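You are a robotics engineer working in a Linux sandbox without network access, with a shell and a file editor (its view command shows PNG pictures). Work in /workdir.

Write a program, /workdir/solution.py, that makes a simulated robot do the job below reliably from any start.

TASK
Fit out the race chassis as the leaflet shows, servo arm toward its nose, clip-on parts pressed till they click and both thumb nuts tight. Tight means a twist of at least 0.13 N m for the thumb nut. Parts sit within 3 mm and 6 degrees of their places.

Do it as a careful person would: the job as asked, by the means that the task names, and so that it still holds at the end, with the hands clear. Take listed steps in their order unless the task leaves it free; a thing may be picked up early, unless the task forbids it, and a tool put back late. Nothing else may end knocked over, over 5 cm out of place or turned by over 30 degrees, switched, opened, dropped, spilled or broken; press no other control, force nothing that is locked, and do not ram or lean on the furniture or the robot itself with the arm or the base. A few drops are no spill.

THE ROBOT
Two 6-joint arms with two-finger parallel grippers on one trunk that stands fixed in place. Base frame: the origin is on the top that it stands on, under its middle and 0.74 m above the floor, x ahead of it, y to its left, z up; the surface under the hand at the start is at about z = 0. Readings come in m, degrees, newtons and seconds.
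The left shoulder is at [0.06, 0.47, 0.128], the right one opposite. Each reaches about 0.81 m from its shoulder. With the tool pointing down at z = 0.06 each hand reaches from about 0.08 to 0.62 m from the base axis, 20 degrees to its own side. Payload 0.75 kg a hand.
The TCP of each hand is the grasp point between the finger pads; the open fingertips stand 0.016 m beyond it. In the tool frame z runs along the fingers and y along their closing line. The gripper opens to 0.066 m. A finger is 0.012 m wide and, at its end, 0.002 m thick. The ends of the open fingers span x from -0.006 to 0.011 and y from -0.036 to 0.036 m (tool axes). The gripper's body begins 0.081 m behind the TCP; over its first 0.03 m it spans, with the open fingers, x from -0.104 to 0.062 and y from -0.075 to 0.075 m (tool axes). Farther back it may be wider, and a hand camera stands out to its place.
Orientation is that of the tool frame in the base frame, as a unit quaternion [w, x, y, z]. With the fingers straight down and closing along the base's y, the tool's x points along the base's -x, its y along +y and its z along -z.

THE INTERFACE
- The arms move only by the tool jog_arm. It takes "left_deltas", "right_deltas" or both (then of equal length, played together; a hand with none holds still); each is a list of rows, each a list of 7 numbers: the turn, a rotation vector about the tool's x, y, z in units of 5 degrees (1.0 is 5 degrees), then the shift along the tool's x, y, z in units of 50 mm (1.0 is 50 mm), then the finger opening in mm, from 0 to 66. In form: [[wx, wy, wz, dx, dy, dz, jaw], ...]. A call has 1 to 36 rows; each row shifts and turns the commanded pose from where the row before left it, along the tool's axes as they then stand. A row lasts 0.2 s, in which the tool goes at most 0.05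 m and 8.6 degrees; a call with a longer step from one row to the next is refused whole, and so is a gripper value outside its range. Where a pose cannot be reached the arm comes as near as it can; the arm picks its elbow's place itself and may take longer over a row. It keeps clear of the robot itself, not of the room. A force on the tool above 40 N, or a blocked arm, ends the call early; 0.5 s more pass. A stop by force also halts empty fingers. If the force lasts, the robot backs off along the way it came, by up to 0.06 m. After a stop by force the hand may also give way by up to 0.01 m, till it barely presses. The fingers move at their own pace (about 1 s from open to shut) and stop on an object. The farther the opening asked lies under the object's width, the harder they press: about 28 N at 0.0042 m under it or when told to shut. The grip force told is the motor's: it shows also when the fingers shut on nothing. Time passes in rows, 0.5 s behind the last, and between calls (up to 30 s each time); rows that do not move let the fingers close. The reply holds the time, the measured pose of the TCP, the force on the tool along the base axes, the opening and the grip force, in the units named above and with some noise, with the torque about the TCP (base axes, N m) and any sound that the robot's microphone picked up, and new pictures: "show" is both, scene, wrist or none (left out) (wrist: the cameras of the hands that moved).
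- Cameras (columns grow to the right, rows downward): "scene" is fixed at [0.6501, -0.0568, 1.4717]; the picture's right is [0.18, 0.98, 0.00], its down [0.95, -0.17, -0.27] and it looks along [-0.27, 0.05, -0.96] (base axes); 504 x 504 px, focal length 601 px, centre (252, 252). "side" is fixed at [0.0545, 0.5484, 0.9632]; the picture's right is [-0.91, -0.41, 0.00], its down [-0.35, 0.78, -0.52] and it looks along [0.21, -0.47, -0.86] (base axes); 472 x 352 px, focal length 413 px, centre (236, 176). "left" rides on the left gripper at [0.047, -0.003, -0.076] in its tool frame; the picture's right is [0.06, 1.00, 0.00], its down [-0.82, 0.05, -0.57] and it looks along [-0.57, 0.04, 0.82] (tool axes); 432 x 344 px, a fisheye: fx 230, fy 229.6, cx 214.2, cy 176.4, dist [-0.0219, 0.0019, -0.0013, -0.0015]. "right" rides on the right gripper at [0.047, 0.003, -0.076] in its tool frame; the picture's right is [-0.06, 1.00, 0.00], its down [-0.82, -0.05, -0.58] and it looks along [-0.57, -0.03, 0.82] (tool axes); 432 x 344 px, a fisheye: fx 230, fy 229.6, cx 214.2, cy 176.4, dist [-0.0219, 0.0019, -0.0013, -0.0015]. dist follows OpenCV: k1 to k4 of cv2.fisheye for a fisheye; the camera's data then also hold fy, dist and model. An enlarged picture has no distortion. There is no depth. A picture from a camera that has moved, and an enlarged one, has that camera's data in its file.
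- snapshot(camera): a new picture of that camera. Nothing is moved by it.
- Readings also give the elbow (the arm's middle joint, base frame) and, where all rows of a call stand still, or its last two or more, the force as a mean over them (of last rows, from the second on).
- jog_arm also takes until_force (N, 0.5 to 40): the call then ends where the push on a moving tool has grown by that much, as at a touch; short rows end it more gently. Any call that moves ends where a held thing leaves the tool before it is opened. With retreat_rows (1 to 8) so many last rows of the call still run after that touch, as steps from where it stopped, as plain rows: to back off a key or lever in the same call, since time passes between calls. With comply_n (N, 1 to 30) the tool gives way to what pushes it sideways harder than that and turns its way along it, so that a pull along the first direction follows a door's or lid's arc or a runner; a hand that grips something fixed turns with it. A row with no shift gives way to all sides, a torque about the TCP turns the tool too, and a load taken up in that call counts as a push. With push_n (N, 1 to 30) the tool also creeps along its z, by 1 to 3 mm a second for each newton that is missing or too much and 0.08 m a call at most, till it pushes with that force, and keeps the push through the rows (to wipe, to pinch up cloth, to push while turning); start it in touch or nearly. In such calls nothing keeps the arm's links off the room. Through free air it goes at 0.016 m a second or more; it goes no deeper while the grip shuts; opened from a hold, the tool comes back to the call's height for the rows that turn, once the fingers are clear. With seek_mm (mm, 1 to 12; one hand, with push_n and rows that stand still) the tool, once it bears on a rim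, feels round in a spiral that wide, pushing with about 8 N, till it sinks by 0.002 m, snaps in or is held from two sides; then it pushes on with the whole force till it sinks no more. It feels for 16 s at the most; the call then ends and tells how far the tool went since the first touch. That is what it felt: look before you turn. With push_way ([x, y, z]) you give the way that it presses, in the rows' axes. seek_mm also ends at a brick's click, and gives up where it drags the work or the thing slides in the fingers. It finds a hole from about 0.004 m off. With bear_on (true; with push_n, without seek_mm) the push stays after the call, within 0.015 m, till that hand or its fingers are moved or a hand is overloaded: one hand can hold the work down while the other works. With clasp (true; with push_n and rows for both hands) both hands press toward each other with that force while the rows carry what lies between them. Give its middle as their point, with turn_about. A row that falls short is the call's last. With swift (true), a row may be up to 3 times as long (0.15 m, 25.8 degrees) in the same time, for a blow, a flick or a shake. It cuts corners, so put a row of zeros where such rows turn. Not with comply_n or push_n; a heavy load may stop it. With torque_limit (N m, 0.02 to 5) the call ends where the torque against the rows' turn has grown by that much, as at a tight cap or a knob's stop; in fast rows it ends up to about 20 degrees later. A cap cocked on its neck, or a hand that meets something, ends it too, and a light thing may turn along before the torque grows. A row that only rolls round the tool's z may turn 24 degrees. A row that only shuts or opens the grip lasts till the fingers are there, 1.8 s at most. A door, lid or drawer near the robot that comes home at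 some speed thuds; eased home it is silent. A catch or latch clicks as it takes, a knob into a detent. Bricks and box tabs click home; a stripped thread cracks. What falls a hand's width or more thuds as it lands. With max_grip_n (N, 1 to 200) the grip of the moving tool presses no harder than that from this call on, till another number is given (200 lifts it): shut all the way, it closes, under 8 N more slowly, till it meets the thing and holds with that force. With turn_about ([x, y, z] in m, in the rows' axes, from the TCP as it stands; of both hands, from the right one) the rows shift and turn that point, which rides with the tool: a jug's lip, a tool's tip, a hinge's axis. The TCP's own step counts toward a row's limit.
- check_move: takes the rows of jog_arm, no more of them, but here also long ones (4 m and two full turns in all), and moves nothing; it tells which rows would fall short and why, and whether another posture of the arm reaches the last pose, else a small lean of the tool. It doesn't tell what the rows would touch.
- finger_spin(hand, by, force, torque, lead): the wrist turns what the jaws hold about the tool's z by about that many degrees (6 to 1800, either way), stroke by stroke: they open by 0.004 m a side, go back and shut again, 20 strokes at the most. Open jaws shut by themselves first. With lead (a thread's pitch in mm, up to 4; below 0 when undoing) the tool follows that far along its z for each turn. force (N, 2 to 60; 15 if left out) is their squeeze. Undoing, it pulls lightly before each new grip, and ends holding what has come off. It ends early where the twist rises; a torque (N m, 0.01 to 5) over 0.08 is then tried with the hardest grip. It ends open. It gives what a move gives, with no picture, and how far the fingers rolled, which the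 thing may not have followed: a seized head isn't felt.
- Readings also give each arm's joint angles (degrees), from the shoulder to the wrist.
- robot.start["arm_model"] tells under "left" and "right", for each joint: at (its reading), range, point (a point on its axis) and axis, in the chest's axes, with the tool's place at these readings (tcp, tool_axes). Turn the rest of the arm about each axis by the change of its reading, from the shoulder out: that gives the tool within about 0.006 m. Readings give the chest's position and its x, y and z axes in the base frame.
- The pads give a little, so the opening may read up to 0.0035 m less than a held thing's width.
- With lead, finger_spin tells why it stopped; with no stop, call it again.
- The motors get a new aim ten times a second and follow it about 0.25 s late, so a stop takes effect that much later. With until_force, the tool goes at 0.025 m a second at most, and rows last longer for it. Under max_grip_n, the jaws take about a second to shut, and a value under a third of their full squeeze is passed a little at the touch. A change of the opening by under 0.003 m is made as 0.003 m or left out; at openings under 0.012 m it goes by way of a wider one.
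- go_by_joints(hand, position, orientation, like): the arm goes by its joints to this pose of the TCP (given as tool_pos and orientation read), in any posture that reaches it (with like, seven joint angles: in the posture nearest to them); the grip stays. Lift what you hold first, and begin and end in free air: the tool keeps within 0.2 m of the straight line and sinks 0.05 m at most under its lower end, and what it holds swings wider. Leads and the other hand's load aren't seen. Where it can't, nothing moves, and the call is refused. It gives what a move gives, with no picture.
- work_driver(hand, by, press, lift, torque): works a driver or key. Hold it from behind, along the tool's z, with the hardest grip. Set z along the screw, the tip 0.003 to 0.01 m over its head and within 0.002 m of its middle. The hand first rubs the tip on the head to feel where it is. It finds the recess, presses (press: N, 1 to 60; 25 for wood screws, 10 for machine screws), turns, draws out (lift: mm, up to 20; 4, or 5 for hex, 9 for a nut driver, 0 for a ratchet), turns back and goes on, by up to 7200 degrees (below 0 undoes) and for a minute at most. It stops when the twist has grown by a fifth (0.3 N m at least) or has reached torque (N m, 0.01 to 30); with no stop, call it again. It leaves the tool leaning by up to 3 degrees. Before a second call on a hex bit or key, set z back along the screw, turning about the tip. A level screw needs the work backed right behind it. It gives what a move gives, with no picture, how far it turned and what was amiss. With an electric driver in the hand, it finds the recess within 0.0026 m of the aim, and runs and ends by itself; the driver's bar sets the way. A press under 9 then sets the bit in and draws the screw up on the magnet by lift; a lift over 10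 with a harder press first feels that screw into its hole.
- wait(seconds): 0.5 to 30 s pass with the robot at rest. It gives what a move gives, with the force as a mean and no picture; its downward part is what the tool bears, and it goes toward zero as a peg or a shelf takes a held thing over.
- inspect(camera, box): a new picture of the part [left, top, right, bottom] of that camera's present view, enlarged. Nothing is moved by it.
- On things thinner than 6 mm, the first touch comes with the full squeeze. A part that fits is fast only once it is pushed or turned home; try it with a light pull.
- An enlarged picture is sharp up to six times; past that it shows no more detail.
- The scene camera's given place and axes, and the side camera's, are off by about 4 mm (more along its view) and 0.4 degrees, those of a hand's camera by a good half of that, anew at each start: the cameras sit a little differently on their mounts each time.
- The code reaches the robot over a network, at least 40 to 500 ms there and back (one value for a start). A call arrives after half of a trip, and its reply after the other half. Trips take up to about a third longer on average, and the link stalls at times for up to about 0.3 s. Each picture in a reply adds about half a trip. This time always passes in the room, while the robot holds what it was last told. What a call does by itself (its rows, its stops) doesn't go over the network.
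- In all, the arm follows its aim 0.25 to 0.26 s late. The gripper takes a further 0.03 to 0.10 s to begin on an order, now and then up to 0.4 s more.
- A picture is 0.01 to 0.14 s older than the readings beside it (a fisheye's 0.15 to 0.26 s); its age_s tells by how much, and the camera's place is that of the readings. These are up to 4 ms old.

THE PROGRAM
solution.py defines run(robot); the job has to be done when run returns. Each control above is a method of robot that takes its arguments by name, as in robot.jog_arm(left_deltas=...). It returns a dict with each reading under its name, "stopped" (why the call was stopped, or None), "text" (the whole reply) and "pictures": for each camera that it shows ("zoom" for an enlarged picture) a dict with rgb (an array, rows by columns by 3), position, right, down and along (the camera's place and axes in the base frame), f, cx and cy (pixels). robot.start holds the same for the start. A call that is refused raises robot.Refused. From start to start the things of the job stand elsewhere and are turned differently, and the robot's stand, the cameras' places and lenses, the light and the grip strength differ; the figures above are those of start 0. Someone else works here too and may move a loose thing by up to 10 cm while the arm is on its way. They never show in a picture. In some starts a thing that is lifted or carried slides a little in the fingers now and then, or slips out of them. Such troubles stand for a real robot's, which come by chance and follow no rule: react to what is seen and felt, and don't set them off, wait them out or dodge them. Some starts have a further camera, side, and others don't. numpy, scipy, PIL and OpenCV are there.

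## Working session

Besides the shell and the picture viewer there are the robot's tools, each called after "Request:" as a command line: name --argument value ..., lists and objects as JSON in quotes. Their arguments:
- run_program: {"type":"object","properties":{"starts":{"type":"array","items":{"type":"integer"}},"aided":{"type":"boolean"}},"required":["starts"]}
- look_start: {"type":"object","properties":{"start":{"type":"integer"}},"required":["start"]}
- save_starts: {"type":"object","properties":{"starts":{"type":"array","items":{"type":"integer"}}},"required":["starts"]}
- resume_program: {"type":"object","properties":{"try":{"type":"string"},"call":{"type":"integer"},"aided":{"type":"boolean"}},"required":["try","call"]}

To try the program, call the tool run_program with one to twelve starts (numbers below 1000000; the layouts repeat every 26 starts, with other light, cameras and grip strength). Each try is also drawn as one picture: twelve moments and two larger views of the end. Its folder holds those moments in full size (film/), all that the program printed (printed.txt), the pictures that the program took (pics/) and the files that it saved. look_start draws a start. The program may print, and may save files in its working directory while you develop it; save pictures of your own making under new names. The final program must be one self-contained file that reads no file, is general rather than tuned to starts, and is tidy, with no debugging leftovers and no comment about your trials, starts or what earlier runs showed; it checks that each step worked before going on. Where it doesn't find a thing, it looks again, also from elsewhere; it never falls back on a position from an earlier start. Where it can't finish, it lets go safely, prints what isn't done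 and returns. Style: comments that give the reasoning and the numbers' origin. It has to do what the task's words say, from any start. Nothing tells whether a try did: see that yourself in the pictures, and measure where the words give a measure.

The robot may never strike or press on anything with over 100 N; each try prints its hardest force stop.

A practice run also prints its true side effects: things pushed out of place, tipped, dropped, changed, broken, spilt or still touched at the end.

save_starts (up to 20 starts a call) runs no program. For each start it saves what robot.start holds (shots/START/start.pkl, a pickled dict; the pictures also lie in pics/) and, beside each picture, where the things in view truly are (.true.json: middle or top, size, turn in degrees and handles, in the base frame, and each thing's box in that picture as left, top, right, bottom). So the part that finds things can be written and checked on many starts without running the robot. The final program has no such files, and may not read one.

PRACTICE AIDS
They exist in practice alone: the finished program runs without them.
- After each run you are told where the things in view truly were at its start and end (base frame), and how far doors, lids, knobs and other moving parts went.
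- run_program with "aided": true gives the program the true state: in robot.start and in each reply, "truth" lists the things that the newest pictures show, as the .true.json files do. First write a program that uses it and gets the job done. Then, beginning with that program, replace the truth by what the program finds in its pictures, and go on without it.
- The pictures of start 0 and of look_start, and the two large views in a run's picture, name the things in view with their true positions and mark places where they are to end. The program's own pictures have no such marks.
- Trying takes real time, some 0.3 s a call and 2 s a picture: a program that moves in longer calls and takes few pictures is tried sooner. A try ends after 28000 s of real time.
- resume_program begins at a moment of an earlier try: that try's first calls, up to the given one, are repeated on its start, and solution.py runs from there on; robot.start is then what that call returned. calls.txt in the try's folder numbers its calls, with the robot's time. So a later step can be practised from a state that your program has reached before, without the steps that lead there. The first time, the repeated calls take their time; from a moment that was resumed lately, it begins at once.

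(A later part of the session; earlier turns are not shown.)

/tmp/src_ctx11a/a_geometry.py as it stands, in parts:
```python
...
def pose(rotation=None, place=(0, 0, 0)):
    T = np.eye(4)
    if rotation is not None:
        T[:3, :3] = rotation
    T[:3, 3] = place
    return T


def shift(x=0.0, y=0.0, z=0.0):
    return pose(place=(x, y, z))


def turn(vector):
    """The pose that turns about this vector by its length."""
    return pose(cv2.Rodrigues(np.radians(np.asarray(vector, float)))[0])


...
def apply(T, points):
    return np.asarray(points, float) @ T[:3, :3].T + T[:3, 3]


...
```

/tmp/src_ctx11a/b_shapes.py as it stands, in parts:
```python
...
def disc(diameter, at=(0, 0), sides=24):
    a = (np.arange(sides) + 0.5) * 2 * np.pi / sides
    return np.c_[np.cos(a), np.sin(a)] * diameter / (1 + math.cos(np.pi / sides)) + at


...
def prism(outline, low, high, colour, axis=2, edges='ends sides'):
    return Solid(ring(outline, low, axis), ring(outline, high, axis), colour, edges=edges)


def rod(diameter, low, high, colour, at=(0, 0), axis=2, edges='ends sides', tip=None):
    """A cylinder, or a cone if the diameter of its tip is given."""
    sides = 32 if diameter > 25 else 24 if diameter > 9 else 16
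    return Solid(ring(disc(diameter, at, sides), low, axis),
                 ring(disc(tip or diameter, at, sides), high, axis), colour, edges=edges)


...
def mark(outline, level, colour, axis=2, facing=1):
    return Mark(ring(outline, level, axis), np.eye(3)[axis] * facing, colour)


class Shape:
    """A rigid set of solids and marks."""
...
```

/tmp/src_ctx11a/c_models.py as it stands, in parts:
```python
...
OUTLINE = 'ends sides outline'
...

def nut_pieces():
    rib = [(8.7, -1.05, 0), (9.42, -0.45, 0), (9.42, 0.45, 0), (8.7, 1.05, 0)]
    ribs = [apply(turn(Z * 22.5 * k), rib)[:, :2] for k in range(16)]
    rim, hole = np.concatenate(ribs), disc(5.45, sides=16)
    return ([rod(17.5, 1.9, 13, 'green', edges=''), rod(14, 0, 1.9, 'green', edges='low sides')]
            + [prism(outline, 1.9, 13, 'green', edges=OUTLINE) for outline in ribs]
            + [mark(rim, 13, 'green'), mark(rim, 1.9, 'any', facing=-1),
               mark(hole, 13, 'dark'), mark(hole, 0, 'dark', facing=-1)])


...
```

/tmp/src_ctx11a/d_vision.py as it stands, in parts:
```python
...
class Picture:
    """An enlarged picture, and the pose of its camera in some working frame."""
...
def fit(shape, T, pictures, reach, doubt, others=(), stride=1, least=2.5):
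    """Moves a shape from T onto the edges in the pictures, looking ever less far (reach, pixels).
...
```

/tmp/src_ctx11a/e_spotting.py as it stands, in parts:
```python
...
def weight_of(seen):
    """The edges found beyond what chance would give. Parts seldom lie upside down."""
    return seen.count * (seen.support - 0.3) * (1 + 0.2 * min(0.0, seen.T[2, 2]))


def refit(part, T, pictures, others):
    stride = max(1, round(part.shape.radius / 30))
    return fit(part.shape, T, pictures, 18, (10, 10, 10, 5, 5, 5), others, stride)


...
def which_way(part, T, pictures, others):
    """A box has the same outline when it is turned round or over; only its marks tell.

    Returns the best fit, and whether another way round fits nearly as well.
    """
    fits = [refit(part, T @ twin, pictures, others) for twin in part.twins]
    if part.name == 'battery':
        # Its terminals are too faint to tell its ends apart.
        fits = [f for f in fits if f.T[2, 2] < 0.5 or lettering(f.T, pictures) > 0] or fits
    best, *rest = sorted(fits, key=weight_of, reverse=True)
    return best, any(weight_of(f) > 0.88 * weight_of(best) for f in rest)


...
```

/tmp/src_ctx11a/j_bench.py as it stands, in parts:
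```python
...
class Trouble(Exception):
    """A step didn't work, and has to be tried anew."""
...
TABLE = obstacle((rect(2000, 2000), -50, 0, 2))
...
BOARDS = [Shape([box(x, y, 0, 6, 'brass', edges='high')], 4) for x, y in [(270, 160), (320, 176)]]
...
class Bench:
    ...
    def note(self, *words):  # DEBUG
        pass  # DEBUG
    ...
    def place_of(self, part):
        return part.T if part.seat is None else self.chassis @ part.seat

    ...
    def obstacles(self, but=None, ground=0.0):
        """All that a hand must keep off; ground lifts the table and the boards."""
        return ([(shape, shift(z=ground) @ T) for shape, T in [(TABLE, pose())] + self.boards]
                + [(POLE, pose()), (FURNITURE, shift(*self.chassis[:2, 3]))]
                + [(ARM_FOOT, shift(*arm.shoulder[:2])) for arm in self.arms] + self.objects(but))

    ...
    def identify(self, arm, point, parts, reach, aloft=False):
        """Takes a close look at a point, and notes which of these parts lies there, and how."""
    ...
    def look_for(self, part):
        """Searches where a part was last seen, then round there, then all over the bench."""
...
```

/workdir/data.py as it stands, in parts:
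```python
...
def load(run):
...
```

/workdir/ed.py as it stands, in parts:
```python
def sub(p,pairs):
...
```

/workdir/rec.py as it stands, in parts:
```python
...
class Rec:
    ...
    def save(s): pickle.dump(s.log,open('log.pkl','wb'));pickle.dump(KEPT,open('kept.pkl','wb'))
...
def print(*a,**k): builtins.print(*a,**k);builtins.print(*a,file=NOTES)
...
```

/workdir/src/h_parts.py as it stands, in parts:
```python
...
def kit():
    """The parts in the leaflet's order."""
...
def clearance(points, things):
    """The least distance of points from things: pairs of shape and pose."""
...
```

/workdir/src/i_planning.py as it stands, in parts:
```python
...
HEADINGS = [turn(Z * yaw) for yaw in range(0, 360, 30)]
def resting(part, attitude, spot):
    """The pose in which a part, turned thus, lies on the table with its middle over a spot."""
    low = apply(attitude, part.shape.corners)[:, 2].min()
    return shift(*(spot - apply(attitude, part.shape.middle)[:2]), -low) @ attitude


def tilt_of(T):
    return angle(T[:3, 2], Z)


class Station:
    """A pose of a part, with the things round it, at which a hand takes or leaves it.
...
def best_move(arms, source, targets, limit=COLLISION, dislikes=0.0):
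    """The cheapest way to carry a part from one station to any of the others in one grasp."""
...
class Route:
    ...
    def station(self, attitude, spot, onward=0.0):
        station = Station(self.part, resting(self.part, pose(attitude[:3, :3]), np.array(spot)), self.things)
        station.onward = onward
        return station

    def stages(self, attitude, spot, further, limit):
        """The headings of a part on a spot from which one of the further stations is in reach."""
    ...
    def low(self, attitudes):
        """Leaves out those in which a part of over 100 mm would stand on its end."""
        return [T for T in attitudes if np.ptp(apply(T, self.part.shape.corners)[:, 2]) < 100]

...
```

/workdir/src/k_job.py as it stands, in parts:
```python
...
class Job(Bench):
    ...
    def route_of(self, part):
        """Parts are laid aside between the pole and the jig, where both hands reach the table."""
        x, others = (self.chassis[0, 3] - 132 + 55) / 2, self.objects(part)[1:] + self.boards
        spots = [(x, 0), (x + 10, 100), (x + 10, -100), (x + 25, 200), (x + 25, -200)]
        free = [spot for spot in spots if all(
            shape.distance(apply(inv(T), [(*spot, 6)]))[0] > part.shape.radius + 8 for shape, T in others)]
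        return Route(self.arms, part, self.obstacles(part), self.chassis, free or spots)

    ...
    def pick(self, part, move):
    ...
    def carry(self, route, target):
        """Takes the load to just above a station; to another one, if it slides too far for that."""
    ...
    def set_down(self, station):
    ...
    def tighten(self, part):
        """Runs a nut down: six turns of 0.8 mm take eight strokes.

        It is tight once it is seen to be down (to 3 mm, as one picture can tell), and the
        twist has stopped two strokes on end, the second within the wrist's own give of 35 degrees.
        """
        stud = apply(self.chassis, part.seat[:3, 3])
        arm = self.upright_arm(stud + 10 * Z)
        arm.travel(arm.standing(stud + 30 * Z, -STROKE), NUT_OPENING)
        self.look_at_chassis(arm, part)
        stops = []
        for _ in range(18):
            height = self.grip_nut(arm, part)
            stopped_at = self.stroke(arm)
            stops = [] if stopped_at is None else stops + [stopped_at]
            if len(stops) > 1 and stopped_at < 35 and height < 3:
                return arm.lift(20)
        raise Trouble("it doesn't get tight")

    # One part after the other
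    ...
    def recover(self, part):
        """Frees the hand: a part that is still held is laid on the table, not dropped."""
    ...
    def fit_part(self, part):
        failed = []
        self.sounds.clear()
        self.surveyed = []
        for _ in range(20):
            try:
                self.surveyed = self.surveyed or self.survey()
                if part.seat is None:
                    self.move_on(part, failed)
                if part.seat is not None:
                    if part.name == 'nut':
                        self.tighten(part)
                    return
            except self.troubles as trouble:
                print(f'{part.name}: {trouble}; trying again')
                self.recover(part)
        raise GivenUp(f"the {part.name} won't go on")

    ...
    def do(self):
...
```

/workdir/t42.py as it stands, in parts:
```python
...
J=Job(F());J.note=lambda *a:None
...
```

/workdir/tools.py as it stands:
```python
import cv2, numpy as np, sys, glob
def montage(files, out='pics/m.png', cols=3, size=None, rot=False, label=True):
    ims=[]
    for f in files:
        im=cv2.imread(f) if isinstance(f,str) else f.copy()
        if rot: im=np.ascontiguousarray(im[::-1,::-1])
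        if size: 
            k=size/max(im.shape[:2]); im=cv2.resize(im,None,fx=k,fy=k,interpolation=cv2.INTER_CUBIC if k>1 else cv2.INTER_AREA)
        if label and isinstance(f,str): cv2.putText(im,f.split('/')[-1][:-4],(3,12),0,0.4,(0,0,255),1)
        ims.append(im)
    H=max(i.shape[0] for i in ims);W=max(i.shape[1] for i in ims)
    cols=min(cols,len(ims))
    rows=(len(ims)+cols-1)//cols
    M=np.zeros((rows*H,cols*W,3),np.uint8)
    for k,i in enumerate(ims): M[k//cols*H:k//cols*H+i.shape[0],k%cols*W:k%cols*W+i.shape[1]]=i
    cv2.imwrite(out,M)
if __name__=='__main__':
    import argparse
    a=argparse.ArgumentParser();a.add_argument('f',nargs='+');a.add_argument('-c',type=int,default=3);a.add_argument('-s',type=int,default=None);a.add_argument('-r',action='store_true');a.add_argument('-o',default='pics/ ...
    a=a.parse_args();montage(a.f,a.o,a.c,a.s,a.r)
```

View /workdir/pics/m.png

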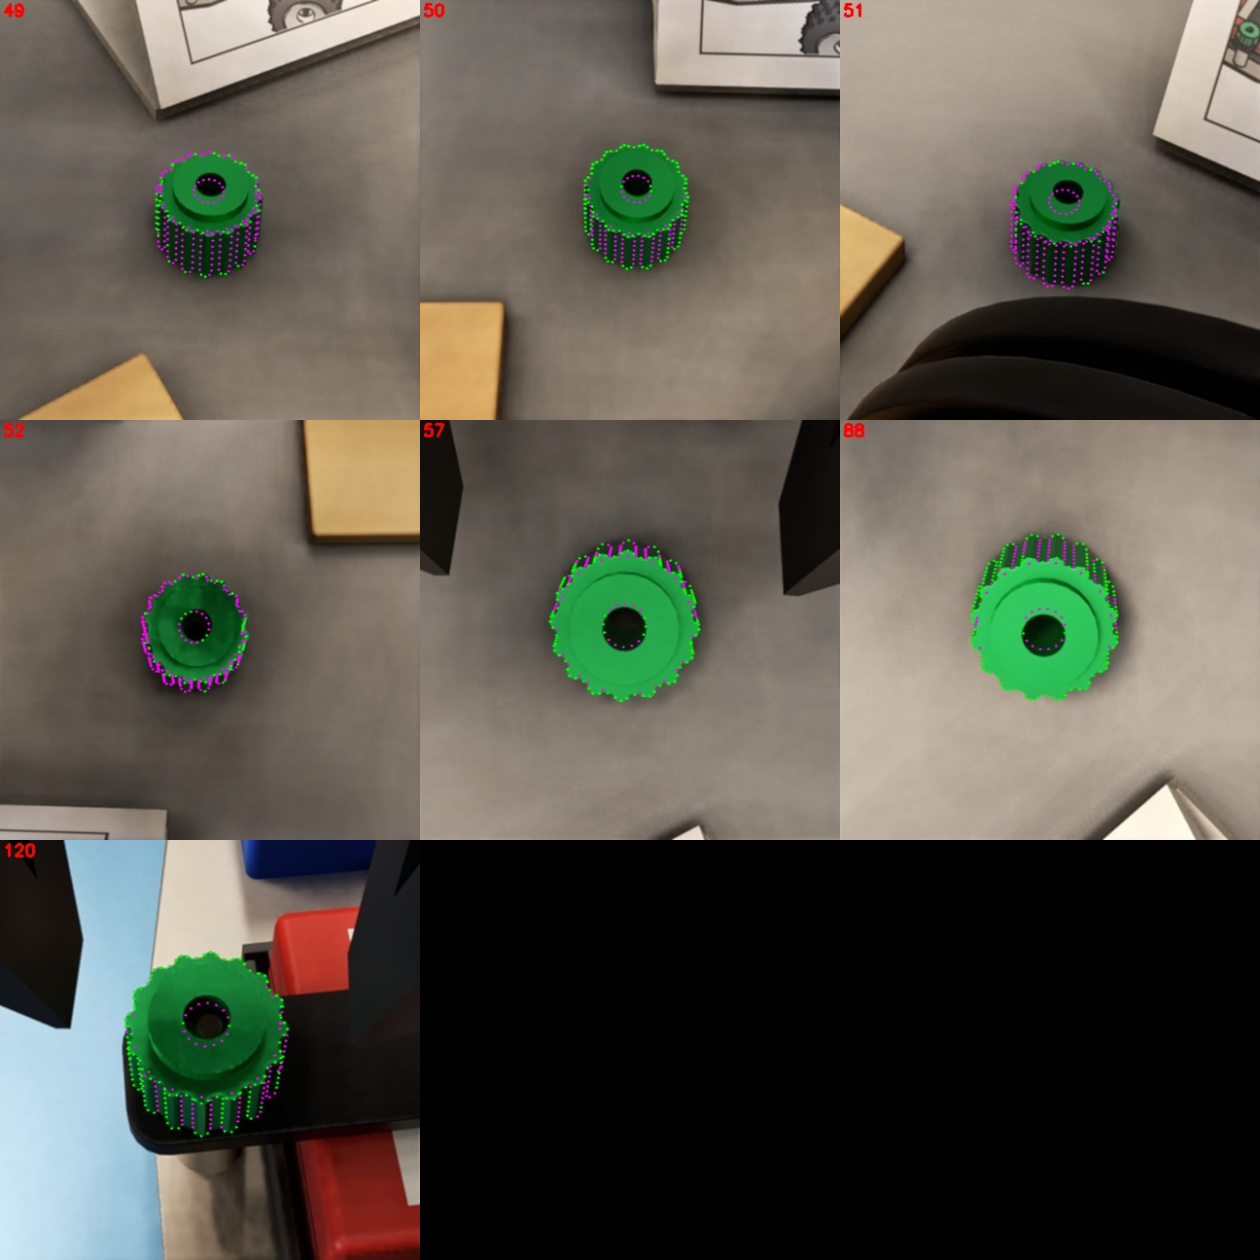

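```bash
cd /workdir; cat src/d_vision.py; cat src/b_shapes.py
```

```text
# ----------------------------------------------------------------------------
# Fitting shapes to pictures
# ----------------------------------------------------------------------------

def camera_pose(data):
    """Where the robot tells that a picture's camera is; its x is right and its y down."""
    axes = np.c_[data['right'], data['down'], data['along']]
    return pose(Rotation.from_matrix(axes).as_matrix(), np.multiply(data['position'], 1000))


class Picture:
    """An enlarged picture, and the pose of its camera in some working frame."""

    def __init__(self, data, frame):
        self.rgb, self.f, self.frame = data['rgb'], data['f'], frame
        self.centre = np.array([data['cx'], data['cy']]) - 0.5
        self.size = self.rgb.shape[1::-1]
        self._slopes, self._nearness = {}, {}

    def project(self, points):
        local = apply(inv(self.frame), points)
        return local[..., :2] / np.maximum(local[..., 2:], 1.0) * self.f + self.centre

    def ray(self, pixel):
        pixel = np.asarray(pixel, float)
        local = np.concatenate([(pixel - self.centre) / self.f, np.ones_like(pixel[..., :1])], -1)
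        return unit(local) @ self.frame[:3, :3].T

    def holds(self, pixels, margin=3):
        return ((pixels >= margin) & (pixels < np.subtract(self.size, margin + 1))).all(-1)

    def overhead(self, middle, size, grain):
        """The picture as if its camera looked straight down: size mm round a point, grain mm a pixel."""
        eye, count = self.frame[:3, 3], int(size / grain)
        centre = count / 2 + (eye - middle)[:2] * (1, -1) / grain
        plan = Picture({'rgb': np.empty((count, count, 3)), 'f': (eye[2] - middle[2]) / grain,
                        'cx': centre[0], 'cy': centre[1]}, shift(*eye) @ turn(X * 180))
        pixels = self.project(eye + 100 * plan.ray(np.stack(np.meshgrid(range(count), range(count)), -1)))
        plan.rgb = sample(self.rgb, np.clip(pixels, 0, np.subtract(self.size, 1)))
        return plan

    def on_level(self, pixels, height):
        """The points at this height that the pixels show."""
        eye, ray = self.frame[:3, 3], self.ray(pixels)
        return eye + ray * (height - eye[2]) / np.minimum(ray[..., 2:], -0.05)

    def slopes(self, blur):
        """Colour slopes to the right and downward, in grey levels for a whole step."""
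        if blur not in self._slopes:
            smooth = cv2.GaussianBlur(self.rgb.astype(np.float32), (0, 0), blur)
            gain = math.hypot(blur, 0.8) * math.sqrt(2 * math.pi) / 8
            self._slopes[blur] = [cv2.Sobel(smooth, cv2.CV_32F, dx, 1 - dx, scale=gain)
                                  for dx in (1, 0)]
        return self._slopes[blur]

    def nearness(self, kind, scale):
        """For 16 ways of leaving a face of this kind: how near each pixel is to such an edge.

        The maps are shrunk by scale, and an edge counts for about three of their pixels.
        """
        if (kind, scale) not in self._nearness:
            small = cv2.resize(self.rgb.astype(np.float32), None, None, 1 / scale, 1 / scale, cv2.INTER_AREA)
            right, down = (cv2.Sobel(small, cv2.CV_32F, dx, 1 - dx, scale=0.25) for dx in (1, 0))
            maps = []
            for a in np.arange(16) * np.pi / 8:
                nx, ny = math.cos(a), math.sin(a)
                rise, skew = right * nx + down * ny, right * ny - down * nx
                size = np.maximum((rise ** 2).mean(2) - 3 * (skew ** 2).mean(2), 0)
                size *= np.where(rise @ LEAVING[kind] < 0, 0.03, 1)
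                strength = size / (size + 22 ** 2)
                spread = [cv2.dilate(strength, np.ones((n, n))) * w for n, w in [(1, 1), (3, 0.85), (5, 0.5)]]
                maps.append(np.pad(np.max(spread, 0), 1))
            self._nearness[kind, scale] = np.array(maps)
        return self._nearness[kind, scale]


def sample(image, pixels):
    pixels = pixels.astype(np.float32)
    return cv2.remap(image, pixels[..., 0], pixels[..., 1], cv2.INTER_LINEAR)


def visible_edges(shape, T, picture, others=(), stride=1):
    """Indices of the edge samples that the picture should show; others: (shape, pose) in the way."""
    eye = apply(inv(T), picture.frame[:3, 3])
    which = np.arange(0, len(shape.point), stride)
    place, _, _, faces = shape.edge_points(eye, which)
    keep = faces & picture.holds(picture.project(apply(T, place)))
    which, place = which[keep], place[keep]
    keep = ~shape.hides(eye, place + unit(eye - place) * 0.3)
    for other, at in others:
        to_other = inv(at) @ T
        keep[keep] = ~other.hides(apply(to_other, eye), apply(to_other, place[keep]), grow=0.6)
    return which[keep]


def project_edges(shape, T, picture, which):
    """Each sample's pixel, its outward normal there, whether it is on an outline, and its rates.

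    Rates: pixels across the edge for each degree of turn about the middle and each mm of shift.
    """
    place, across, outline, _ = shape.edge_points(apply(inv(T), picture.frame[:3, 3]), which)
    place, across = apply(T, place), across @ T[:3, :3].T
    pixel = picture.project(place)
    along = unit(picture.project(place + 0.1 * shape.along[which] @ T[:3, :3].T) - pixel)
    normal = along[:, ::-1] * (1, -1)
    outward = ((picture.project(place + 0.1 * across) - pixel) * normal).sum(1)
    push = across * (np.abs(outward) / 0.1)[:, None]
    rates = np.c_[np.cross(place - apply(T, shape.middle), push) * math.radians(1), push]
    return pixel, normal * np.where(outward < 0, -1, 1)[:, None], outline, rates


class Edges:
    """The edges that a picture shows within reach (pixels) of a shape's edge samples."""

    def __init__(self, shape, T, picture, which, reach, drift=(0, 0)):
        self.pixel, self.normal, self.outline, self.rates = project_edges(shape, T, picture, which)
        self.pixel += drift
        self.share = shape.share[which]

        blur = 0.8 if reach < 7 else 1.4 if reach < 16 else 2.2
        step = blur / 0.8 * 0.75
        offsets = np.arange(-math.ceil(reach / step) - 1, math.ceil(reach / step) + 2) * step
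        line = self.pixel[:, None] + offsets[:, None] * self.normal[:, None]
        right, down = (sample(s, line) for s in picture.slopes(blur))
        nx, ny = self.normal[:, 0, None, None], self.normal[:, 1, None, None]
        rise, skew = right * nx + down * ny, right * ny - down * nx
        # Steps that run more than 30 degrees off the edge's own way belong to something else.
        size = np.sqrt(np.maximum((rise ** 2).mean(2) - 3 * (skew ** 2).mean(2), 0))
        wanted = np.array([LEAVING[c] for c in shape.colour[which]])
        wanted *= (self.outline | shape.is_mark[which])[:, None]
        size *= np.where((rise * wanted[:, None]).sum(2) < 0, 0.25, 1)
        before, size, after = size[:, :-2], size[:, 1:-1], size[:, 2:]
        peak = (size > before) & (size >= after) & picture.holds(line[:, 1:-1], 2)
        bend = np.minimum(before + after - 2 * size, -1e-6)
        self.offset = offsets[1:-1] + np.clip((before - after) / (2 * bend), -1, 1) * step
        # Grain stays under 5 grey levels; from about 30 on a step is surely an edge.
        self.strength = peak * size ** 2 / (size ** 2 + 18 ** 2) * (size > 4)
        self.strength *= np.sqrt(size / np.maximum(size.max(1, keepdims=True), 1))

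    def match(self, moved, spread):
        """Each sample's likely offset and its weight, were the samples moved so far."""
        near = self.strength * np.exp(-0.5 * ((self.offset - moved[:, None]) / spread) ** 2)
        total = near.sum(1)
        return (near * self.offset).sum(1) / (total + 1e-9), self.share * total / (total + 0.1)


class Fit:
    """A pose, how well the edges pin it down, and the share of so many samples that found an edge."""

    def __init__(self, T, information, support, count):
        self.T, self.information, self.support, self.count = T, information, support, count


def fit(shape, T, pictures, reach, doubt, others=(), stride=1, least=2.5):
    """Moves a shape from T onto the edges in the pictures, looking ever less far (reach, pixels).

    doubt: how far off T may be (3 turns, 3 shifts). Views from different postures disagree
    by up to 1.5 mm, so each of several pictures may also drift sideways by itself.
    """
    prior, unknowns = T, 6 + 2 * len(pictures)
    drift_doubt = [(0.5 if len(pictures) > 1 else 1e-3) * p.f / length(apply(T, shape.middle) - p.frame[:3, 3])
                   for p in pictures]
    stiffness = np.diag(np.r_[doubt, np.repeat(drift_doubt, 2)] ** -2.0)
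    drifts = np.zeros((len(pictures), 2))
    while True:
        sets = []
        for k, picture in enumerate(pictures):
            which = visible_edges(shape, T, picture, others, stride)
            if len(which):
                edges = Edges(shape, T, picture, which, reach, drifts[k])
                sets.append((edges, np.c_[edges.rates, np.kron(np.eye(len(pictures))[k], edges.normal)]))
        if not sets:
            return Fit(T, np.zeros((6, 6)), 0.0, 0)
        away, step = np.r_[gap(T, prior, shape.middle), drifts.ravel()], np.zeros(unknowns)
        for spread in np.geomspace(reach / 2, max(reach / 4.5, 0.7), 8):
            information, pull = np.zeros((unknowns, unknowns)), np.zeros(unknowns)
            for edges, rates in sets:
                offset, weight = edges.match(rates @ step, spread)
                # Neighbouring samples err alike, so each counts as if it were 3 spreads off.
                weighted = rates.T * weight * stride / (3 * spread) ** 2
                information += weighted @ rates
                pull += weighted @ offset
            step = np.linalg.solve(information + stiffness, pull - stiffness @ away)
        T = nudge(T, step[:6], apply(T, shape.middle))
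        drifts += step[6:].reshape(-1, 2)
        if reach <= least:
            count = sum(edges.share.sum() for edges, _ in sets)
            found = sum(edges.match(rates @ step, 0.8)[1].sum() for edges, rates in sets)
            return Fit(T, information[:6, :6], found / count, count * stride)
        reach = max(least, reach * 0.6)


def search(shape, poses, shifts, pictures, coarse, others=(), stride=2, keep=4):
    """Tries every pose with every shift; returns the best few that differ, with their scores.

    coarse: the size of a pixel (mm) at which the pictures are compared.
    """
    found = []
    for T in poses:
        total, count = np.zeros(len(shifts)), 1e-9
        for picture in pictures:
            which = visible_edges(shape, T, picture, others, stride)
            if len(which) < 5:
                continue
            pixel, normal, outline, _ = project_edges(shape, T, picture, which)
            middle = apply(T, shape.middle)
            local = apply(inv(picture.frame), middle)
            scale = max(1, round(2 * coarse * picture.f / local[2]) / 2)
            # A shift moves the outline as a whole and makes it grow or shrink.
            grown = local[2] / apply(inv(picture.frame), middle + shifts)[:, 2]
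            at = picture.project(middle + shifts) + (pixel - picture.project(middle))[:, None] * grown[:, None]
            at = ((at + 0.5) / scale + 1).astype(int)
            way = np.round(np.arctan2(normal[:, 1], normal[:, 0]) * 8 / np.pi).astype(int) % 16
            kinds = np.where(outline | shape.is_mark[which], shape.colour[which], 'any')
            for kind in set(kinds):
                maps, those = picture.nearness(kind, scale), kinds == kind
                x, y = (np.clip(at[those, :, k], 0, maps.shape[2 - k] - 1) for k in (0, 1))
                total += shape.share[which[those]] @ maps[way[those, None], y, x]
            count += shape.share[which].sum()
        found.append((total.max() / count, shift(*shifts[total.argmax()]) @ T))
    best = []
    for score, T in sorted(found, key=lambda f: -f[0]):
        if len(best) < keep and all(shape.apart(T, U) > 3 * coarse for _, U in best):
            best.append((score, T))
    return best


def grid(*ranges):
    return np.array(list(itertools.product(*ranges)), float)


def steps(reach, step):
    return np.arange(-math.floor(reach / step), math.floor(reach / step) + 1) * step


def slide(shape, T, picture, point, reach):
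    """T, swung about the camera by up to reach pixels, so that its edges best meet the picture's."""
    which = visible_edges(shape, T, picture, stride=3)
    if not len(which):
        return T
    pixel, normal, outline, _ = project_edges(shape, T, picture, which)
    shifts = grid(steps(reach, 3), steps(reach, 3))
    right, down = (sample(s, pixel[:, None] + shifts) for s in picture.slopes(2.2))
    nx, ny = normal[:, 0, None, None], normal[:, 1, None, None]
    rise, skew = right * nx + down * ny, right * ny - down * nx
    size = np.maximum((rise ** 2).mean(2) - 3 * (skew ** 2).mean(2), 0)
    wanted = np.array([LEAVING[c] for c in shape.colour[which]]) * (outline | shape.is_mark[which])[:, None]
    size *= (rise * wanted[:, None]).sum(2) >= 0
    best = shifts[(shape.share[which] @ (size / (size + 30 ** 2))).argmax()]
    eye = picture.frame[:3, 3]
    a, b = unit(point - eye), picture.ray(picture.project(point) + best)
    return nudge(T, np.r_[unit(np.cross(a, b)) * angle(a, b), 0, 0, 0], eye)
# ----------------------------------------------------------------------------
# Shapes: convex solids and flat marks, with points sampled along their edges.
# ----------------------------------------------------------------------------

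def rect(x, y, corner=0.0, at=(0, 0)):
    """Outline of a rectangle, x by y, with rounded corners."""
    steps = (0, 22.5, 45, 67.5, 90) if corner else (45,)
    return np.array([[at[0] + sx * (x / 2 - corner) + corner * math.cos(math.radians(90 * k + a)),
                      at[1] + sy * (y / 2 - corner) + corner * math.sin(math.radians(90 * k + a))]
                     for k, (sx, sy) in enumerate([(1, 1), (-1, 1), (-1, -1), (1, -1)])
                     for a in steps])


def disc(diameter, at=(0, 0), sides=24):
    a = (np.arange(sides) + 0.5) * 2 * np.pi / sides
    return np.c_[np.cos(a), np.sin(a)] * diameter / (1 + math.cos(np.pi / sides)) + at


def ring(outline, level, axis=2):
    """An outline laid across an axis: (x, y) across z, (y, z) across x, (x, z) across y."""
    return np.insert(np.asarray(outline, float), axis, level, axis=1)


class Solid:
    """The convex body between two rings of corners, grown by a rounding radius."""

    def __init__(self, low, high, colour, rounding=0.0, edges='ends sides'):
        self.colour, self.rounding, self.creased = colour, rounding, 'outline' not in edges
        self.corners = np.r_[low, high]
        middle = self.corners.mean(0)
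        low2, high2 = np.roll(low, -1, 0), np.roll(high, -1, 0)
        self.faces = [low, high] + list(np.stack([low, low2, high2, high], 1))
        normals = unit([np.cross(f - f[0], np.roll(f, -1, 0) - f[0]).sum(0) for f in self.faces])
        anchors = np.array([f.mean(0) for f in self.faces])
        normals *= np.sign(((anchors - middle) * normals).sum(1))[:, None]
        self.planes = np.c_[normals, (normals * anchors).sum(1) + rounding]
        self.edges = []
        for k, side in enumerate(normals[2:]):
            if 'ends' in edges or 'low' in edges:
                self.edges.append((low[k], low2[k], side, normals[0]))
            if 'ends' in edges or 'high' in edges:
                self.edges.append((high[k], high2[k], side, normals[1]))
            if 'sides' in edges:
                self.edges.append((low[k], high[k], side, normals[2:][k - 1]))


class Mark:
    """A flat patch on a face: a label, a stripe, the mouth of a hole."""

    def __init__(self, corners, normal, colour):
        self.colour, self.rounding, self.planes, self.creased = colour, 0.0, None, True
        self.corners = corners
        self.faces, self.normal = [corners], np.asarray(normal, float)
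        self.edges = [(a, b, self.normal, self.normal)
                      for a, b in zip(corners, np.roll(corners, -1, 0))]


def prism(outline, low, high, colour, axis=2, edges='ends sides'):
    return Solid(ring(outline, low, axis), ring(outline, high, axis), colour, edges=edges)


def rod(diameter, low, high, colour, at=(0, 0), axis=2, edges='ends sides', tip=None):
    """A cylinder, or a cone if the diameter of its tip is given."""
    sides = 32 if diameter > 25 else 24 if diameter > 9 else 16
    return Solid(ring(disc(diameter, at, sides), low, axis),
                 ring(disc(tip or diameter, at, sides), high, axis), colour, edges=edges)


def box(x, y, low, high, colour, at=(0, 0), rounding=0.0, edges='ends sides'):
    outline = rect(x - 2 * rounding, y - 2 * rounding, at=at)
    return Solid(ring(outline, low + rounding), ring(outline, high - rounding), colour,
                 rounding, edges)


def mark(outline, level, colour, axis=2, facing=1):
    return Mark(ring(outline, level, axis), np.eye(3)[axis] * facing, colour)


class Shape:
    """A rigid set of solids and marks."""

    def __init__(self, pieces, spacing=1.5):
        self.pieces = pieces
        self.solids = [p for p in pieces if p.planes is not None]
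        self.planes = np.concatenate([s.planes for s in self.solids])
        self.first_plane = np.cumsum([0] + [len(s.planes) for s in self.solids[:-1]])
        # For lines of sight, a rounded solid counts as the largest sharp one that fits in it.
        self.cores = self.planes.astype(np.float32)
        self.cores[:, 3] -= np.concatenate([[0.43 * s.rounding] * len(s.planes) for s in self.solids])
        self.corners = np.concatenate([s.corners + s.rounding * np.sign(s.corners - s.corners.mean(0))
                                       for s in self.solids])
        self.middle = (self.corners.min(0) + self.corners.max(0)) / 2
        self.radius = np.linalg.norm(self.corners - self.middle, axis=1).max()
        rows = []
        for index, piece in enumerate(pieces):
            centre = piece.corners.mean(0)
            for a, b, n1, n2 in piece.edges:
                count = self.samples_on(a, b, spacing)
                along = unit(b - a)
                out = (a + b) / 2 - centre if piece.planes is None else n1 + n2
                out = unit(out - along * (out @ along))
                share = min(1.0, length(b - a) / spacing)
                for t in (np.arange(count) + 0.5) / count:
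                    rows.append(np.r_[a + t * (b - a), along, n1, n2, out,
                                      piece.rounding, share, index])
        rows = np.array(rows).reshape(-1, 18)
        self.point, self.along, self.n1, self.n2, self.out = np.split(rows[:, :15], 5, axis=1)
        self.rounding, self.share, self.piece = rows[:, 15], rows[:, 16], rows[:, 17].astype(int)
        self.is_mark = np.array([p.planes is None for p in pieces])[self.piece]
        self.colour = np.array([p.colour for p in pieces])[self.piece]
        # Facets that meet at under 25 degrees stand for a round face, which has no crease.
        self.sharp = self.is_mark | ((self.n1 * self.n2).sum(1) < math.cos(math.radians(25)))
        self.sharp &= np.array([p.creased for p in pieces])[self.piece]

    @staticmethod
    def samples_on(a, b, spacing):
        return max(1, round(length(b - a) / spacing))

    def apart(self, T, U):
        """How far the shape's corners lie apart in two poses, at the most."""
        return np.linalg.norm(apply(T, self.corners) - apply(U, self.corners), axis=1).max()

    def spans(self, eye, points, grow=0.0):
        """Where the rays from eye (0) to points (1) enter and leave each solid."""
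        planes = self.cores
        rate = (points - eye).astype(np.float32) @ planes[:, :3].T
        rate[np.abs(rate) < 1e-9] = 1e-9
        t = (planes[:, 3] + np.float32(grow) - planes[:, :3] @ eye.astype(np.float32)) / rate
        return (np.maximum.reduceat(np.where(rate < 0, t, 0), self.first_plane, axis=1),
                np.minimum.reduceat(np.where(rate > 0, t, 9), self.first_plane, axis=1))

    def hides(self, eye, points, grow=-0.15):
        enter, leave = self.spans(eye, points, grow)
        return ((enter < leave) & (enter < 1)).any(1)

    def distance(self, points):
        """Distance of points from the shape; a little short of the truth off its edges."""
        over = points @ self.planes[:, :3].T - self.planes[:, 3]
        return np.maximum.reduceat(over, self.first_plane, axis=1).min(1)

    def edge_points(self, eye, which):
        """The chosen samples as seen from eye: place, outward way, is outline, faces the eye."""
        sight = unit(eye - self.point[which])
        out, along = self.out[which], self.along[which]
        c1, c2 = (self.n1[which] * sight).sum(1), (self.n2[which] * sight).sum(1)
        outline = (c1 > 0) != (c2 > 0)
        across = unit(np.cross(along, sight))
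        across *= np.where((across * out).sum(1) < 0, -1, 1)[:, None]
        # The outline of a rounded edge lies where the line of sight grazes it.
        place = self.point[which] + self.rounding[which, None] * np.where(outline[:, None], across, out)
        # A crease next to a face that is seen edge-on can't be told from the outline.
        crease = self.sharp[which] & (np.minimum(c1, c2) > 0.12)
        return place, across, outline, outline | crease
```

```bash
cd /workdir; export OMP_NUM_THREADS=1 OPENBLAS_NUM_THREADS=1; cat > t43.py <<'E'
from dev import *
nut=kit()[10];P=nut_pieces()
marks=Shape(P[:2]+P[-2:]);smooth=Shape(P[:2]+P[-4:])
seen=set()
for f in sorted(glob.glob('runs/0[345]*/kept.pkl')):
    run=f.split('/')[1];K=pickle.load(open(f,'rb'));n=0
    for e in K:
        if e[1]=='identify' and e[6]=='nut':
            n+=1
            if n>4: break
            pics=[Picture(d,d['frame']) for d in e[5]][:2];T=e[7]
            fits=[refit(nut,T@t,pics,[]) for t in nut.twins]
            if max(x.support for x in fits)<0.36: continue
            A=[fit(marks,x.T,pics,2.5,(.1,.1,.1,.05,.05,.05)) for x in fits]
            B=[fit(smooth,x.T,pics,4,(1,1,1,.5,.5,.5)) for x in fits]
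            o=np.argsort([tilt_of(x.T) for x in fits])
            print(run,e[0],'tilt',[round(tilt_of(fits[i].T)) for i in o],'now',[round(weight_of(fits[i])) for i in o],'A',[(round(A[i].support,2),round(A[i].count)) for i in o],'B',[(round(B[i].support,2),round(weight_of(B[i]))) for i in o],flush=True)
E
time timeout 550 python t43.py | sed 's/np.float64//g; s/np.float32//g' > /tmp/t43.txt; wc -l /tmp/t43.txt; awk 'NR%3==0' /tmp/t43.txt | head -60; grep start93 /tmp/t43.txt
```

```text
109 /tmp/t43.txt
030_start27 657 tilt [88, 89] now [50, 78] A [((0.11), 33), ((0.59), 49)] B [((0.22), -6), ((0.63), 28)]
030_start28 96 tilt [1, 179] now [138, 84] A [((0.9), 23), ((0.07), 73)] B [((0.88), 65), ((0.5), 26)]
030_start31 74 tilt [85, 90] now [13, 72] A [((0.16), 42), ((0.66), 74)] B [((0.27), -4), ((0.61), 42)]
030_start31 677 tilt [89, 90] now [100, 76] A [((0.75), 46), ((0.24), 73)] B [((0.51), 28), ((0.34), 6)]
030_start37 87 tilt [1, 179] now [119, 70] A [((0.9), 23), ((0.07), 71)] B [((0.88), 64), ((0.51), 26)]
032_start24 106 tilt [88, 90] now [56, 110] A [((0.26), 58), ((0.65), 59)] B [((0.39), 12), ((0.59), 38)]
032_start27 103 tilt [1, 179] now [130, 78] A [((0.9), 23), ((0.06), 71)] B [((0.88), 64), ((0.51), 26)]
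032_start3 82 tilt [38, 142] now [92, 34] A [((0.81), 42), ((0.16), 74)] B [((0.76), 59), ((0.41), 13)]
032_start31 83 tilt [86, 90] now [20, 74] A [((0.17), 44), ((0.68), 74)] B [((0.29), -1), ((0.61), 43)]
032_start31 821 tilt [90, 90] now [126, 93] A [((0.8), 33), ((0.19), 49)] B [((0.7), 31), ((0.4), 8)]
032_start8 94 tilt [29, 150] now [107, 37] A [((0.78), 40), ((0.14), 73)] B [((0.67), 48), ((0.34), 5)]
043_start54 96 tilt [0, 180] now [123, 73] A [((0.9), 23), ((0.07), 72)] B [((0.89), 65), ((0.51), 26)]
043_start57 820 tilt [86, 90] now [24, 83] A [((0.19), 43), ((0.63), 74)] B [((0.31), 1), ((0.61), 42)]
043_start62 102 tilt [1, 179] now [119, 70] A [((0.9), 23), ((0.08), 71)] B [((0.87), 63), ((0.49), 24)]
043_start64 720 tilt [1, 179] now [142, 88] A [((0.9), 23), ((0.06), 71)] B [((0.88), 64), ((0.5), 25)]
043_start66 78 tilt [19, 161] now [112, 67] A [((0.9), 23), ((0.14), 71)] B [((0.87), 62), ((0.51), 27)]
043_start66 614 tilt [19, 161] now [115, 71] A [((0.9), 23), ((0.13), 70)] B [((0.86), 62), ((0.52), 28)]
043_start73 76 tilt [34, 146] now [116, 62] A [((0.85), 31), ((0.12), 71)] B [((0.76), 55), ((0.41), 14)]
043_start74 96 tilt [38, 142] now [140, 78] A [((0.79), 42), ((0.13), 71)] B [((0.69), 51), ((0.37), 9)]
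043_start78 102 tilt [0, 180] now [134, 81] A [((0.9), 23), ((0.09), 71)] B [((0.89), 65), ((0.51), 27)]
044_start102 587 tilt [1, 179] now [123, 74] A [((0.9), 23), ((0.09), 72)] B [((0.88), 64), ((0.51), 27)]
044_start79 103 tilt [1, 179] now [123, 73] A [((0.9), 23), ((0.08), 73)] B [((0.86), 62), ((0.48), 24)]
044_start81 95 tilt [38, 142] now [75, 20] A [((0.77), 42), ((0.14), 72)] B [((0.75), 58), ((0.42), 14)]
044_start82 90 tilt [1, 179] now [107, 60] A [((0.79), 23), ((0.09), 72)] B [((0.85), 60), ((0.48), 23)]
044_start84 104 tilt [1, 179] now [105, 60] A [((0.9), 23), ((0.08), 71)] B [((0.88), 64), ((0.51), 27)]
044_start86 101 tilt [1, 179] now [121, 70] A [((0.87), 23), ((0.09), 72)] B [((0.89), 65), ((0.5), 26)]
044_start89 85 tilt [1, 179] now [124, 73] A [((0.9), 23), ((0.08), 71)] B [((0.88), 65), ((0.51), 27)]
050_start101 96 tilt [1, 179] now [88, 47] A [((0.83), 23), ((0.08), 71)] B [((0.83), 59), ((0.48), 23)]
050_start112 89 tilt [29, 150] now [87, 31] A [((0.7), 40), ((0.11), 73)] B [((0.64), 43), ((0.35), 6)]
050_start128 105 tilt [1, 180] now [120, 71] A [((0.89), 23), ((0.06), 73)] B [((0.82), 57), ((0.47), 21)]
050_start85 95 tilt [0, 180] now [135, 81] A [((0.74), 23), ((0.07), 71)] B [((0.85), 61), ((0.47), 22)]
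050_start93 585 tilt [1, 180] now [57, 68] A [((0.14), 29), ((0.64), 72)] B [((0.64), 39), ((0.7), 50)]
050_start94 102 tilt [36, 144] now [90, 21] A [((0.8), 42), ((0.1), 74)] B [((0.76), 60), ((0.36), 6)]
050_start95 87 tilt [1, 179] now [93, 49] A [((0.9), 23), ((0.06), 71)] B [((0.88), 65), ((0.51), 27)]
050_start96 94 tilt [1, 179] now [136, 83] A [((0.9), 23), ((0.06), 71)] B [((0.88), 64), ((0.5), 26)]
051_start93 43 tilt [1, 180] now [59, 67] A [((0.02), 23), ((0.6), 73)] B [((0.69), 43), ((0.71), 52)]
050_start93 86 tilt [37, 139] now [58, -12] A [((0.72), 42), ((0.24), 73)] B [((0.62), 41), ((0.24), -8)]
050_start93 100 tilt [0, 180] now [111, 65] A [((0.83), 23), ((0.11), 72)] B [((0.88), 64), ((0.5), 26)]
050_start93 585 tilt [1, 180] now [57, 68] A [((0.14), 29), ((0.64), 72)] B [((0.64), 39), ((0.7), 50)]
050_start93 598 tilt [1, 180] now [63, 70] A [((0.0), 23), ((0.6), 73)] B [((0.68), 42), ((0.7), 52)]
051_start93 43 tilt [1, 180] now [59, 67] A [((0.02), 23), ((0.6), 73)] B [((0.69), 43), ((0.71), 52)]
051_start93 74 tilt [1, 180] now [61, 66] A [((0.0), 23), ((0.59), 73)] B [((0.68), 42), ((0.69), 50)]
real	0m21.088s
user	0m15.470s
sys	0m3.151s
```

```bash
cd /workdir; export OMP_NUM_THREADS=1 OPENBLAS_NUM_THREADS=1; python - <<'E'
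import re
m=[]
for l in open('/tmp/t43.txt'):
    a=re.findall(r'\(\(([\d.]+)\), \d+\)',l.split(' A ')[1].split(' B ')[0]);m.append((abs(float(a[0])-float(a[1])),l[:110]))
print(*sorted(m)[:4],sep='\n')
from ed import sub
sub('src/c_models.py',[('''def nut_pieces():
    rib = [(8.7, -1.05, 0), (9.42, -0.45, 0), (9.42, 0.45, 0), (8.7, 1.05, 0)]
    ribs = [apply(turn(Z * 22.5 * k), rib)[:, :2] for k in range(16)]
    rim, hole = np.concatenate(ribs), disc(5.45, sides=16)
    return ([rod(17.5, 1.9, 13, 'green', edges=''), rod(14, 0, 1.9, 'green', edges='low sides')]
            + [prism(outline, 1.9, 13, 'green', edges=OUTLINE) for outline in ribs]
            + [mark(rim, 13, 'green'), mark(rim, 1.9, 'any', facing=-1),
               mark(hole, 13, 'dark'), mark(hole, 0, 'dark', facing=-1)])
''','''def nut_core_pieces():
    """The nut without its ribs: body, collar and hole."""
    hole = disc(5.45, sides=16)
    return [rod(17.5, 1.9, 13, 'green', edges=''), rod(14, 0, 1.9, 'green', edges='low sides'),
            mark(hole, 13, 'dark'), mark(hole, 0, 'dark', facing=-1)]


def nut_pieces():
    rib = [(8.7, -1.05, 0), (9.42, -0.45, 0), (9.42, 0.45, 0), (8.7, 1.05, 0)]
    ribs = [apply(turn(Z * 22.5 * k), rib)[:, :2] for k in range(16)]
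    rim = np.concatenate(ribs)
    return (nut_core_pieces() + [prism(outline, 1.9, 13, 'green', edges=OUTLINE) for outline in ribs]
            + [mark(rim, 13, 'green'), mark(rim, 1.9, 'any', facing=-1)])
''')])
sub('src/e_spotting.py',[('''    if part.name == 'battery':
        # Its terminals''','''    if part.name == 'nut':
        # Its many ribs look the same either way up, and would drown out its hole and collar.
        core = Shape(nut_core_pieces())
        return max(fits, key=lambda f: fit(core, f.T, pictures, 2.5, [0.1] * 6, others).support), False
    if part.name == 'battery':
        # Its terminals''')])
sub('src/k_job.py',[('''        raise Trouble("it doesn't get tight")
''','''        # The thread hasn't taken it, so it counts as a loose part again.
        part.T, part.seat = self.place_of(part), None
        raise Trouble("it doesn't get tight")
''')])
E
cat > x11.py <<'E'
def flip(J,part):
    for goal in ('side','over'):
        for attempt in range(4):
            try:
                if part.T is None: J.look_for(part)
                route=J.route_of(part)
                over=lambda spot:[route.station(h@turn(X*180),spot) for h in HEADINGS]
                for look in range(3):
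                    ground=clearance(apply(part.T,part.shape.corners),[(TABLE,pose())]+J.boards)
                    source=Station(part,part.T,J.obstacles(part,ground if abs(ground)<4 else 0))
                    spot=route.spots[0]
                    targets=over(spot) if goal=='over' else [s for a in route.low(part.sides) for s in route.stages(a,spot,over(spot),25)]
                    move=best_move(J.arms,source,targets)
                    if move.arm is None: print('FLIP no way',part.name,goal);return False
                    if move.arm in part.seen_by: break
                    s=part.seen_by
                    if not J.identify(move.arm,apply(part.T,part.shape.middle),[part],12): raise Trouble('gone')
                    part.seen_by|=s
                J.pick(part,move);J.set_down(J.carry(route,move.target));break
            except J.troubles as t:
                print('FLIP',part.name,t);J.recover(part)
    return True
FLIP=['speed controller','receiver','fan','cover','servo arm','heat sink','battery','brace','nut','clamp']
def run(robot):
    R=Rec(robot);J=Job(R);J.R=R;t0=time.process_time()
    fit_part=J.fit_part
    def new(part):
        if part.name in FLIP and part is not J.parts[11] and flip(J,part):
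            J.note('FLIPPED',part.name);part.last_seen=apply(part.T,part.shape.middle);part.T=None;part.dropped=True
        fit_part(part)
    J.fit_part=new
    try: J.do()
    finally: R.save()
    print('cpu',round(time.process_time()-t0),'calls',len(R.log))
E
python build.py rec.py x11.py
```

```text
(0.32999999999999996, '043_start65 104 tilt [35, 146] now [79, 30] A [((0.47), 35), ((0.14), 71)] B [((0.73), 53), ((0.38), 10)]\n')
(0.35, '044_start102 95 tilt [89, 90] now [65, 124] A [((0.27), 60), ((0.62), 58)] B [((0.35), 7), ((0.6), 40)]\n')
(0.36, '032_start27 95 tilt [85, 89] now [34, 75] A [((0.24), 43), ((0.6), 49)] B [((0.3), 0), ((0.59), 24)]\n')
(0.39, '032_start24 106 tilt [88, 90] now [56, 110] A [((0.26), 58), ((0.65), 59)] B [((0.39), 12), ((0.59), 38)]\n')
```

Request:
run_program --starts '[18]'

```text
start 18: the program ran to its end; ended at 2034 s after 908 calls; force stops 0; side effects: none; picture: runs/052_start18/film.png
truly, at the start (base frame, m): steering servo middle [0.209, 0.362, 0.028], turned 81.0 degrees; radio receiver middle [0.209, 0.317, 0.014], turned -86.0 degrees; speed controller middle [0.336, 0.262, 0.017], turned -178.0 degrees; brushless motor middle [0.188, -0.375, 0.024], turned -90.0 degrees; race battery middle [0.202, -0.31, 0.019], turned -101.0 degrees; battery brace middle [0.449, -0.36, 0.014], turned 83.0 degrees; buggy wing middle [0.365, -0.292, 0.02], turned -90.0 degrees; servo arm middle [0.285, 0.266, 0.013], turned -151.0 degrees; receiver cover middle [0.288, 0.378, 0.016], turned 101.0 degrees; cooling fan middle [0.359, 0.371, 0.012], turned -161.0 degrees; heat sink middle [0.261, -0.422, 0.019], turned -123.0 degrees; thumb nut middle [0.461, 0.235, 0.013], turned 97.0 degrees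; thumb nut middle [0.436, 0.32, 0.013], turned -119.0 degrees; wing clamp middle [0.22, 0.265, 0.013], turned 52.0 degrees; race chassis middle [0.325, -0.015, 0.052], turned -90.0 degrees; set-up jig middle [0.325, -0.004, 0.007], turned -90.0 degrees
truly, at the end (base frame, m): steering servo middle [0.325, 0.099, 0.05], turned -90.0 degrees; radio receiver middle [0.296, 0.055, 0.036], turned -90.0 degrees; speed controller middle [0.354, 0.054, 0.039], turned 90.0 degrees; brushless motor middle [0.318, -0.075, 0.046], turned -90.0 degrees; race battery middle [0.324, -0.013, 0.041], turned -90.0 degrees; battery brace middle [0.325, -0.013, 0.06], turned 90.0 degrees; buggy wing middle [0.325, -0.202, 0.101], turned -90.0 degrees; servo arm middle [0.335, 0.107, 0.074], turned -90.0 degrees; receiver cover middle [0.296, 0.055, 0.039], turned 90.0 degrees; cooling fan middle [0.354, 0.054, 0.053], turned 0.0 degrees; heat sink middle [0.325, -0.075, 0.055], turned -90.0 degrees; thumb nut middle [0.265, -0.013, 0.063], turned -101.0 degrees; thumb nut middle [0.385, -0.014, 0.063], turned -33.0 degrees; wing clamp middle [0.324, -0.189, 0.097], turned -90.0 degrees; sensor plug middle [0.234, 0.485, 0.006], turned 90.0 degrees; sensor plug middle [0.234, 0.527, 0.006], turned 90.0 degrees
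FLIP no way speed controller side
FLIP no way receiver side
FLIP no way fan side
FLIP no way cover side
FLIP no way servo arm side
FLIP no way heat sink side
FLIP no way battery side
FLIP no way brace side
FLIP no way nut side
wing: it isn't where it was; trying again
FLIP no way clamp side
The chassis is fitted out.
cpu 200 calls 909
```

```bash
cd /workdir; export OMP_NUM_THREADS=1 OPENBLAS_NUM_THREADS=1; cat > t44.py <<'E'
from dev import *
S=pickle.load(open('states/050_start93_586.pkl','rb'))
class F:
    start=S['start'];Refused=KeyError
J=Job(F());J.note=lambda *a:None
cx,cy=325,-15
J.chassis=shift(cx,cy+9,28);J.boards=[(BOARDS[1],shift(cx+10,cy+325)),(BOARDS[0],shift(cx+10,cy-300))]
part=J.parts[0];part.T=shift(336,262,6)
route=J.route_of(part);spot=route.spots[0];print(route.spots)
over=lambda spot:[route.station(h@turn(X*180),spot) for h in HEADINGS]
for a in part.sides:
    st=route.stages(a,spot,over(spot),25);print(len(st),[round(s.onward,1) for s in st])
source=Station(part,part.T,J.obstacles(part))
print(best_move(J.arms,source,st)[:3])
print(resting(part,turn(X*180),np.array(spot)))
E
python t44.py; grep -n "FLIP" -B3 runs/052_start18/notes.txt | head -12
```

```text
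[(np.float64(124.0), 0), (np.float64(134.0), 100), (np.float64(134.0), -100), (np.float64(149.0), -200)]
1 [np.float64(9.7)]
1 [np.float64(9.7)]
(100.0, None, None)
[[  1.    0.    0.  124. ]
 [  0.   -1.   -0.    0. ]
 [  0.    0.   -1.   21.4]
 [  0.    0.    0.    1. ]]
74-[139] identify ['wing'] wing 0.77 [ 364.77 -289.39   21.71] 0.22
75-[139]    colour 0.45 0.5
76-[139]    way 0.77 False 0.22 0.28
77:FLIP no way speed controller side
--
94-[180] chassis 0.71 771 [ 0.   -0.11  0.03 -0.42  0.    0.1 ]
95-[181] on seat 0.79
96-[181] sits 0.57 -0.26 0.65
97:FLIP no way receiver side
--
133-[251] chassis 0.68 305 [-0.   -0.03  0.07 -0.44 -0.33  0.12]
134-[252] on seat 0.61
```

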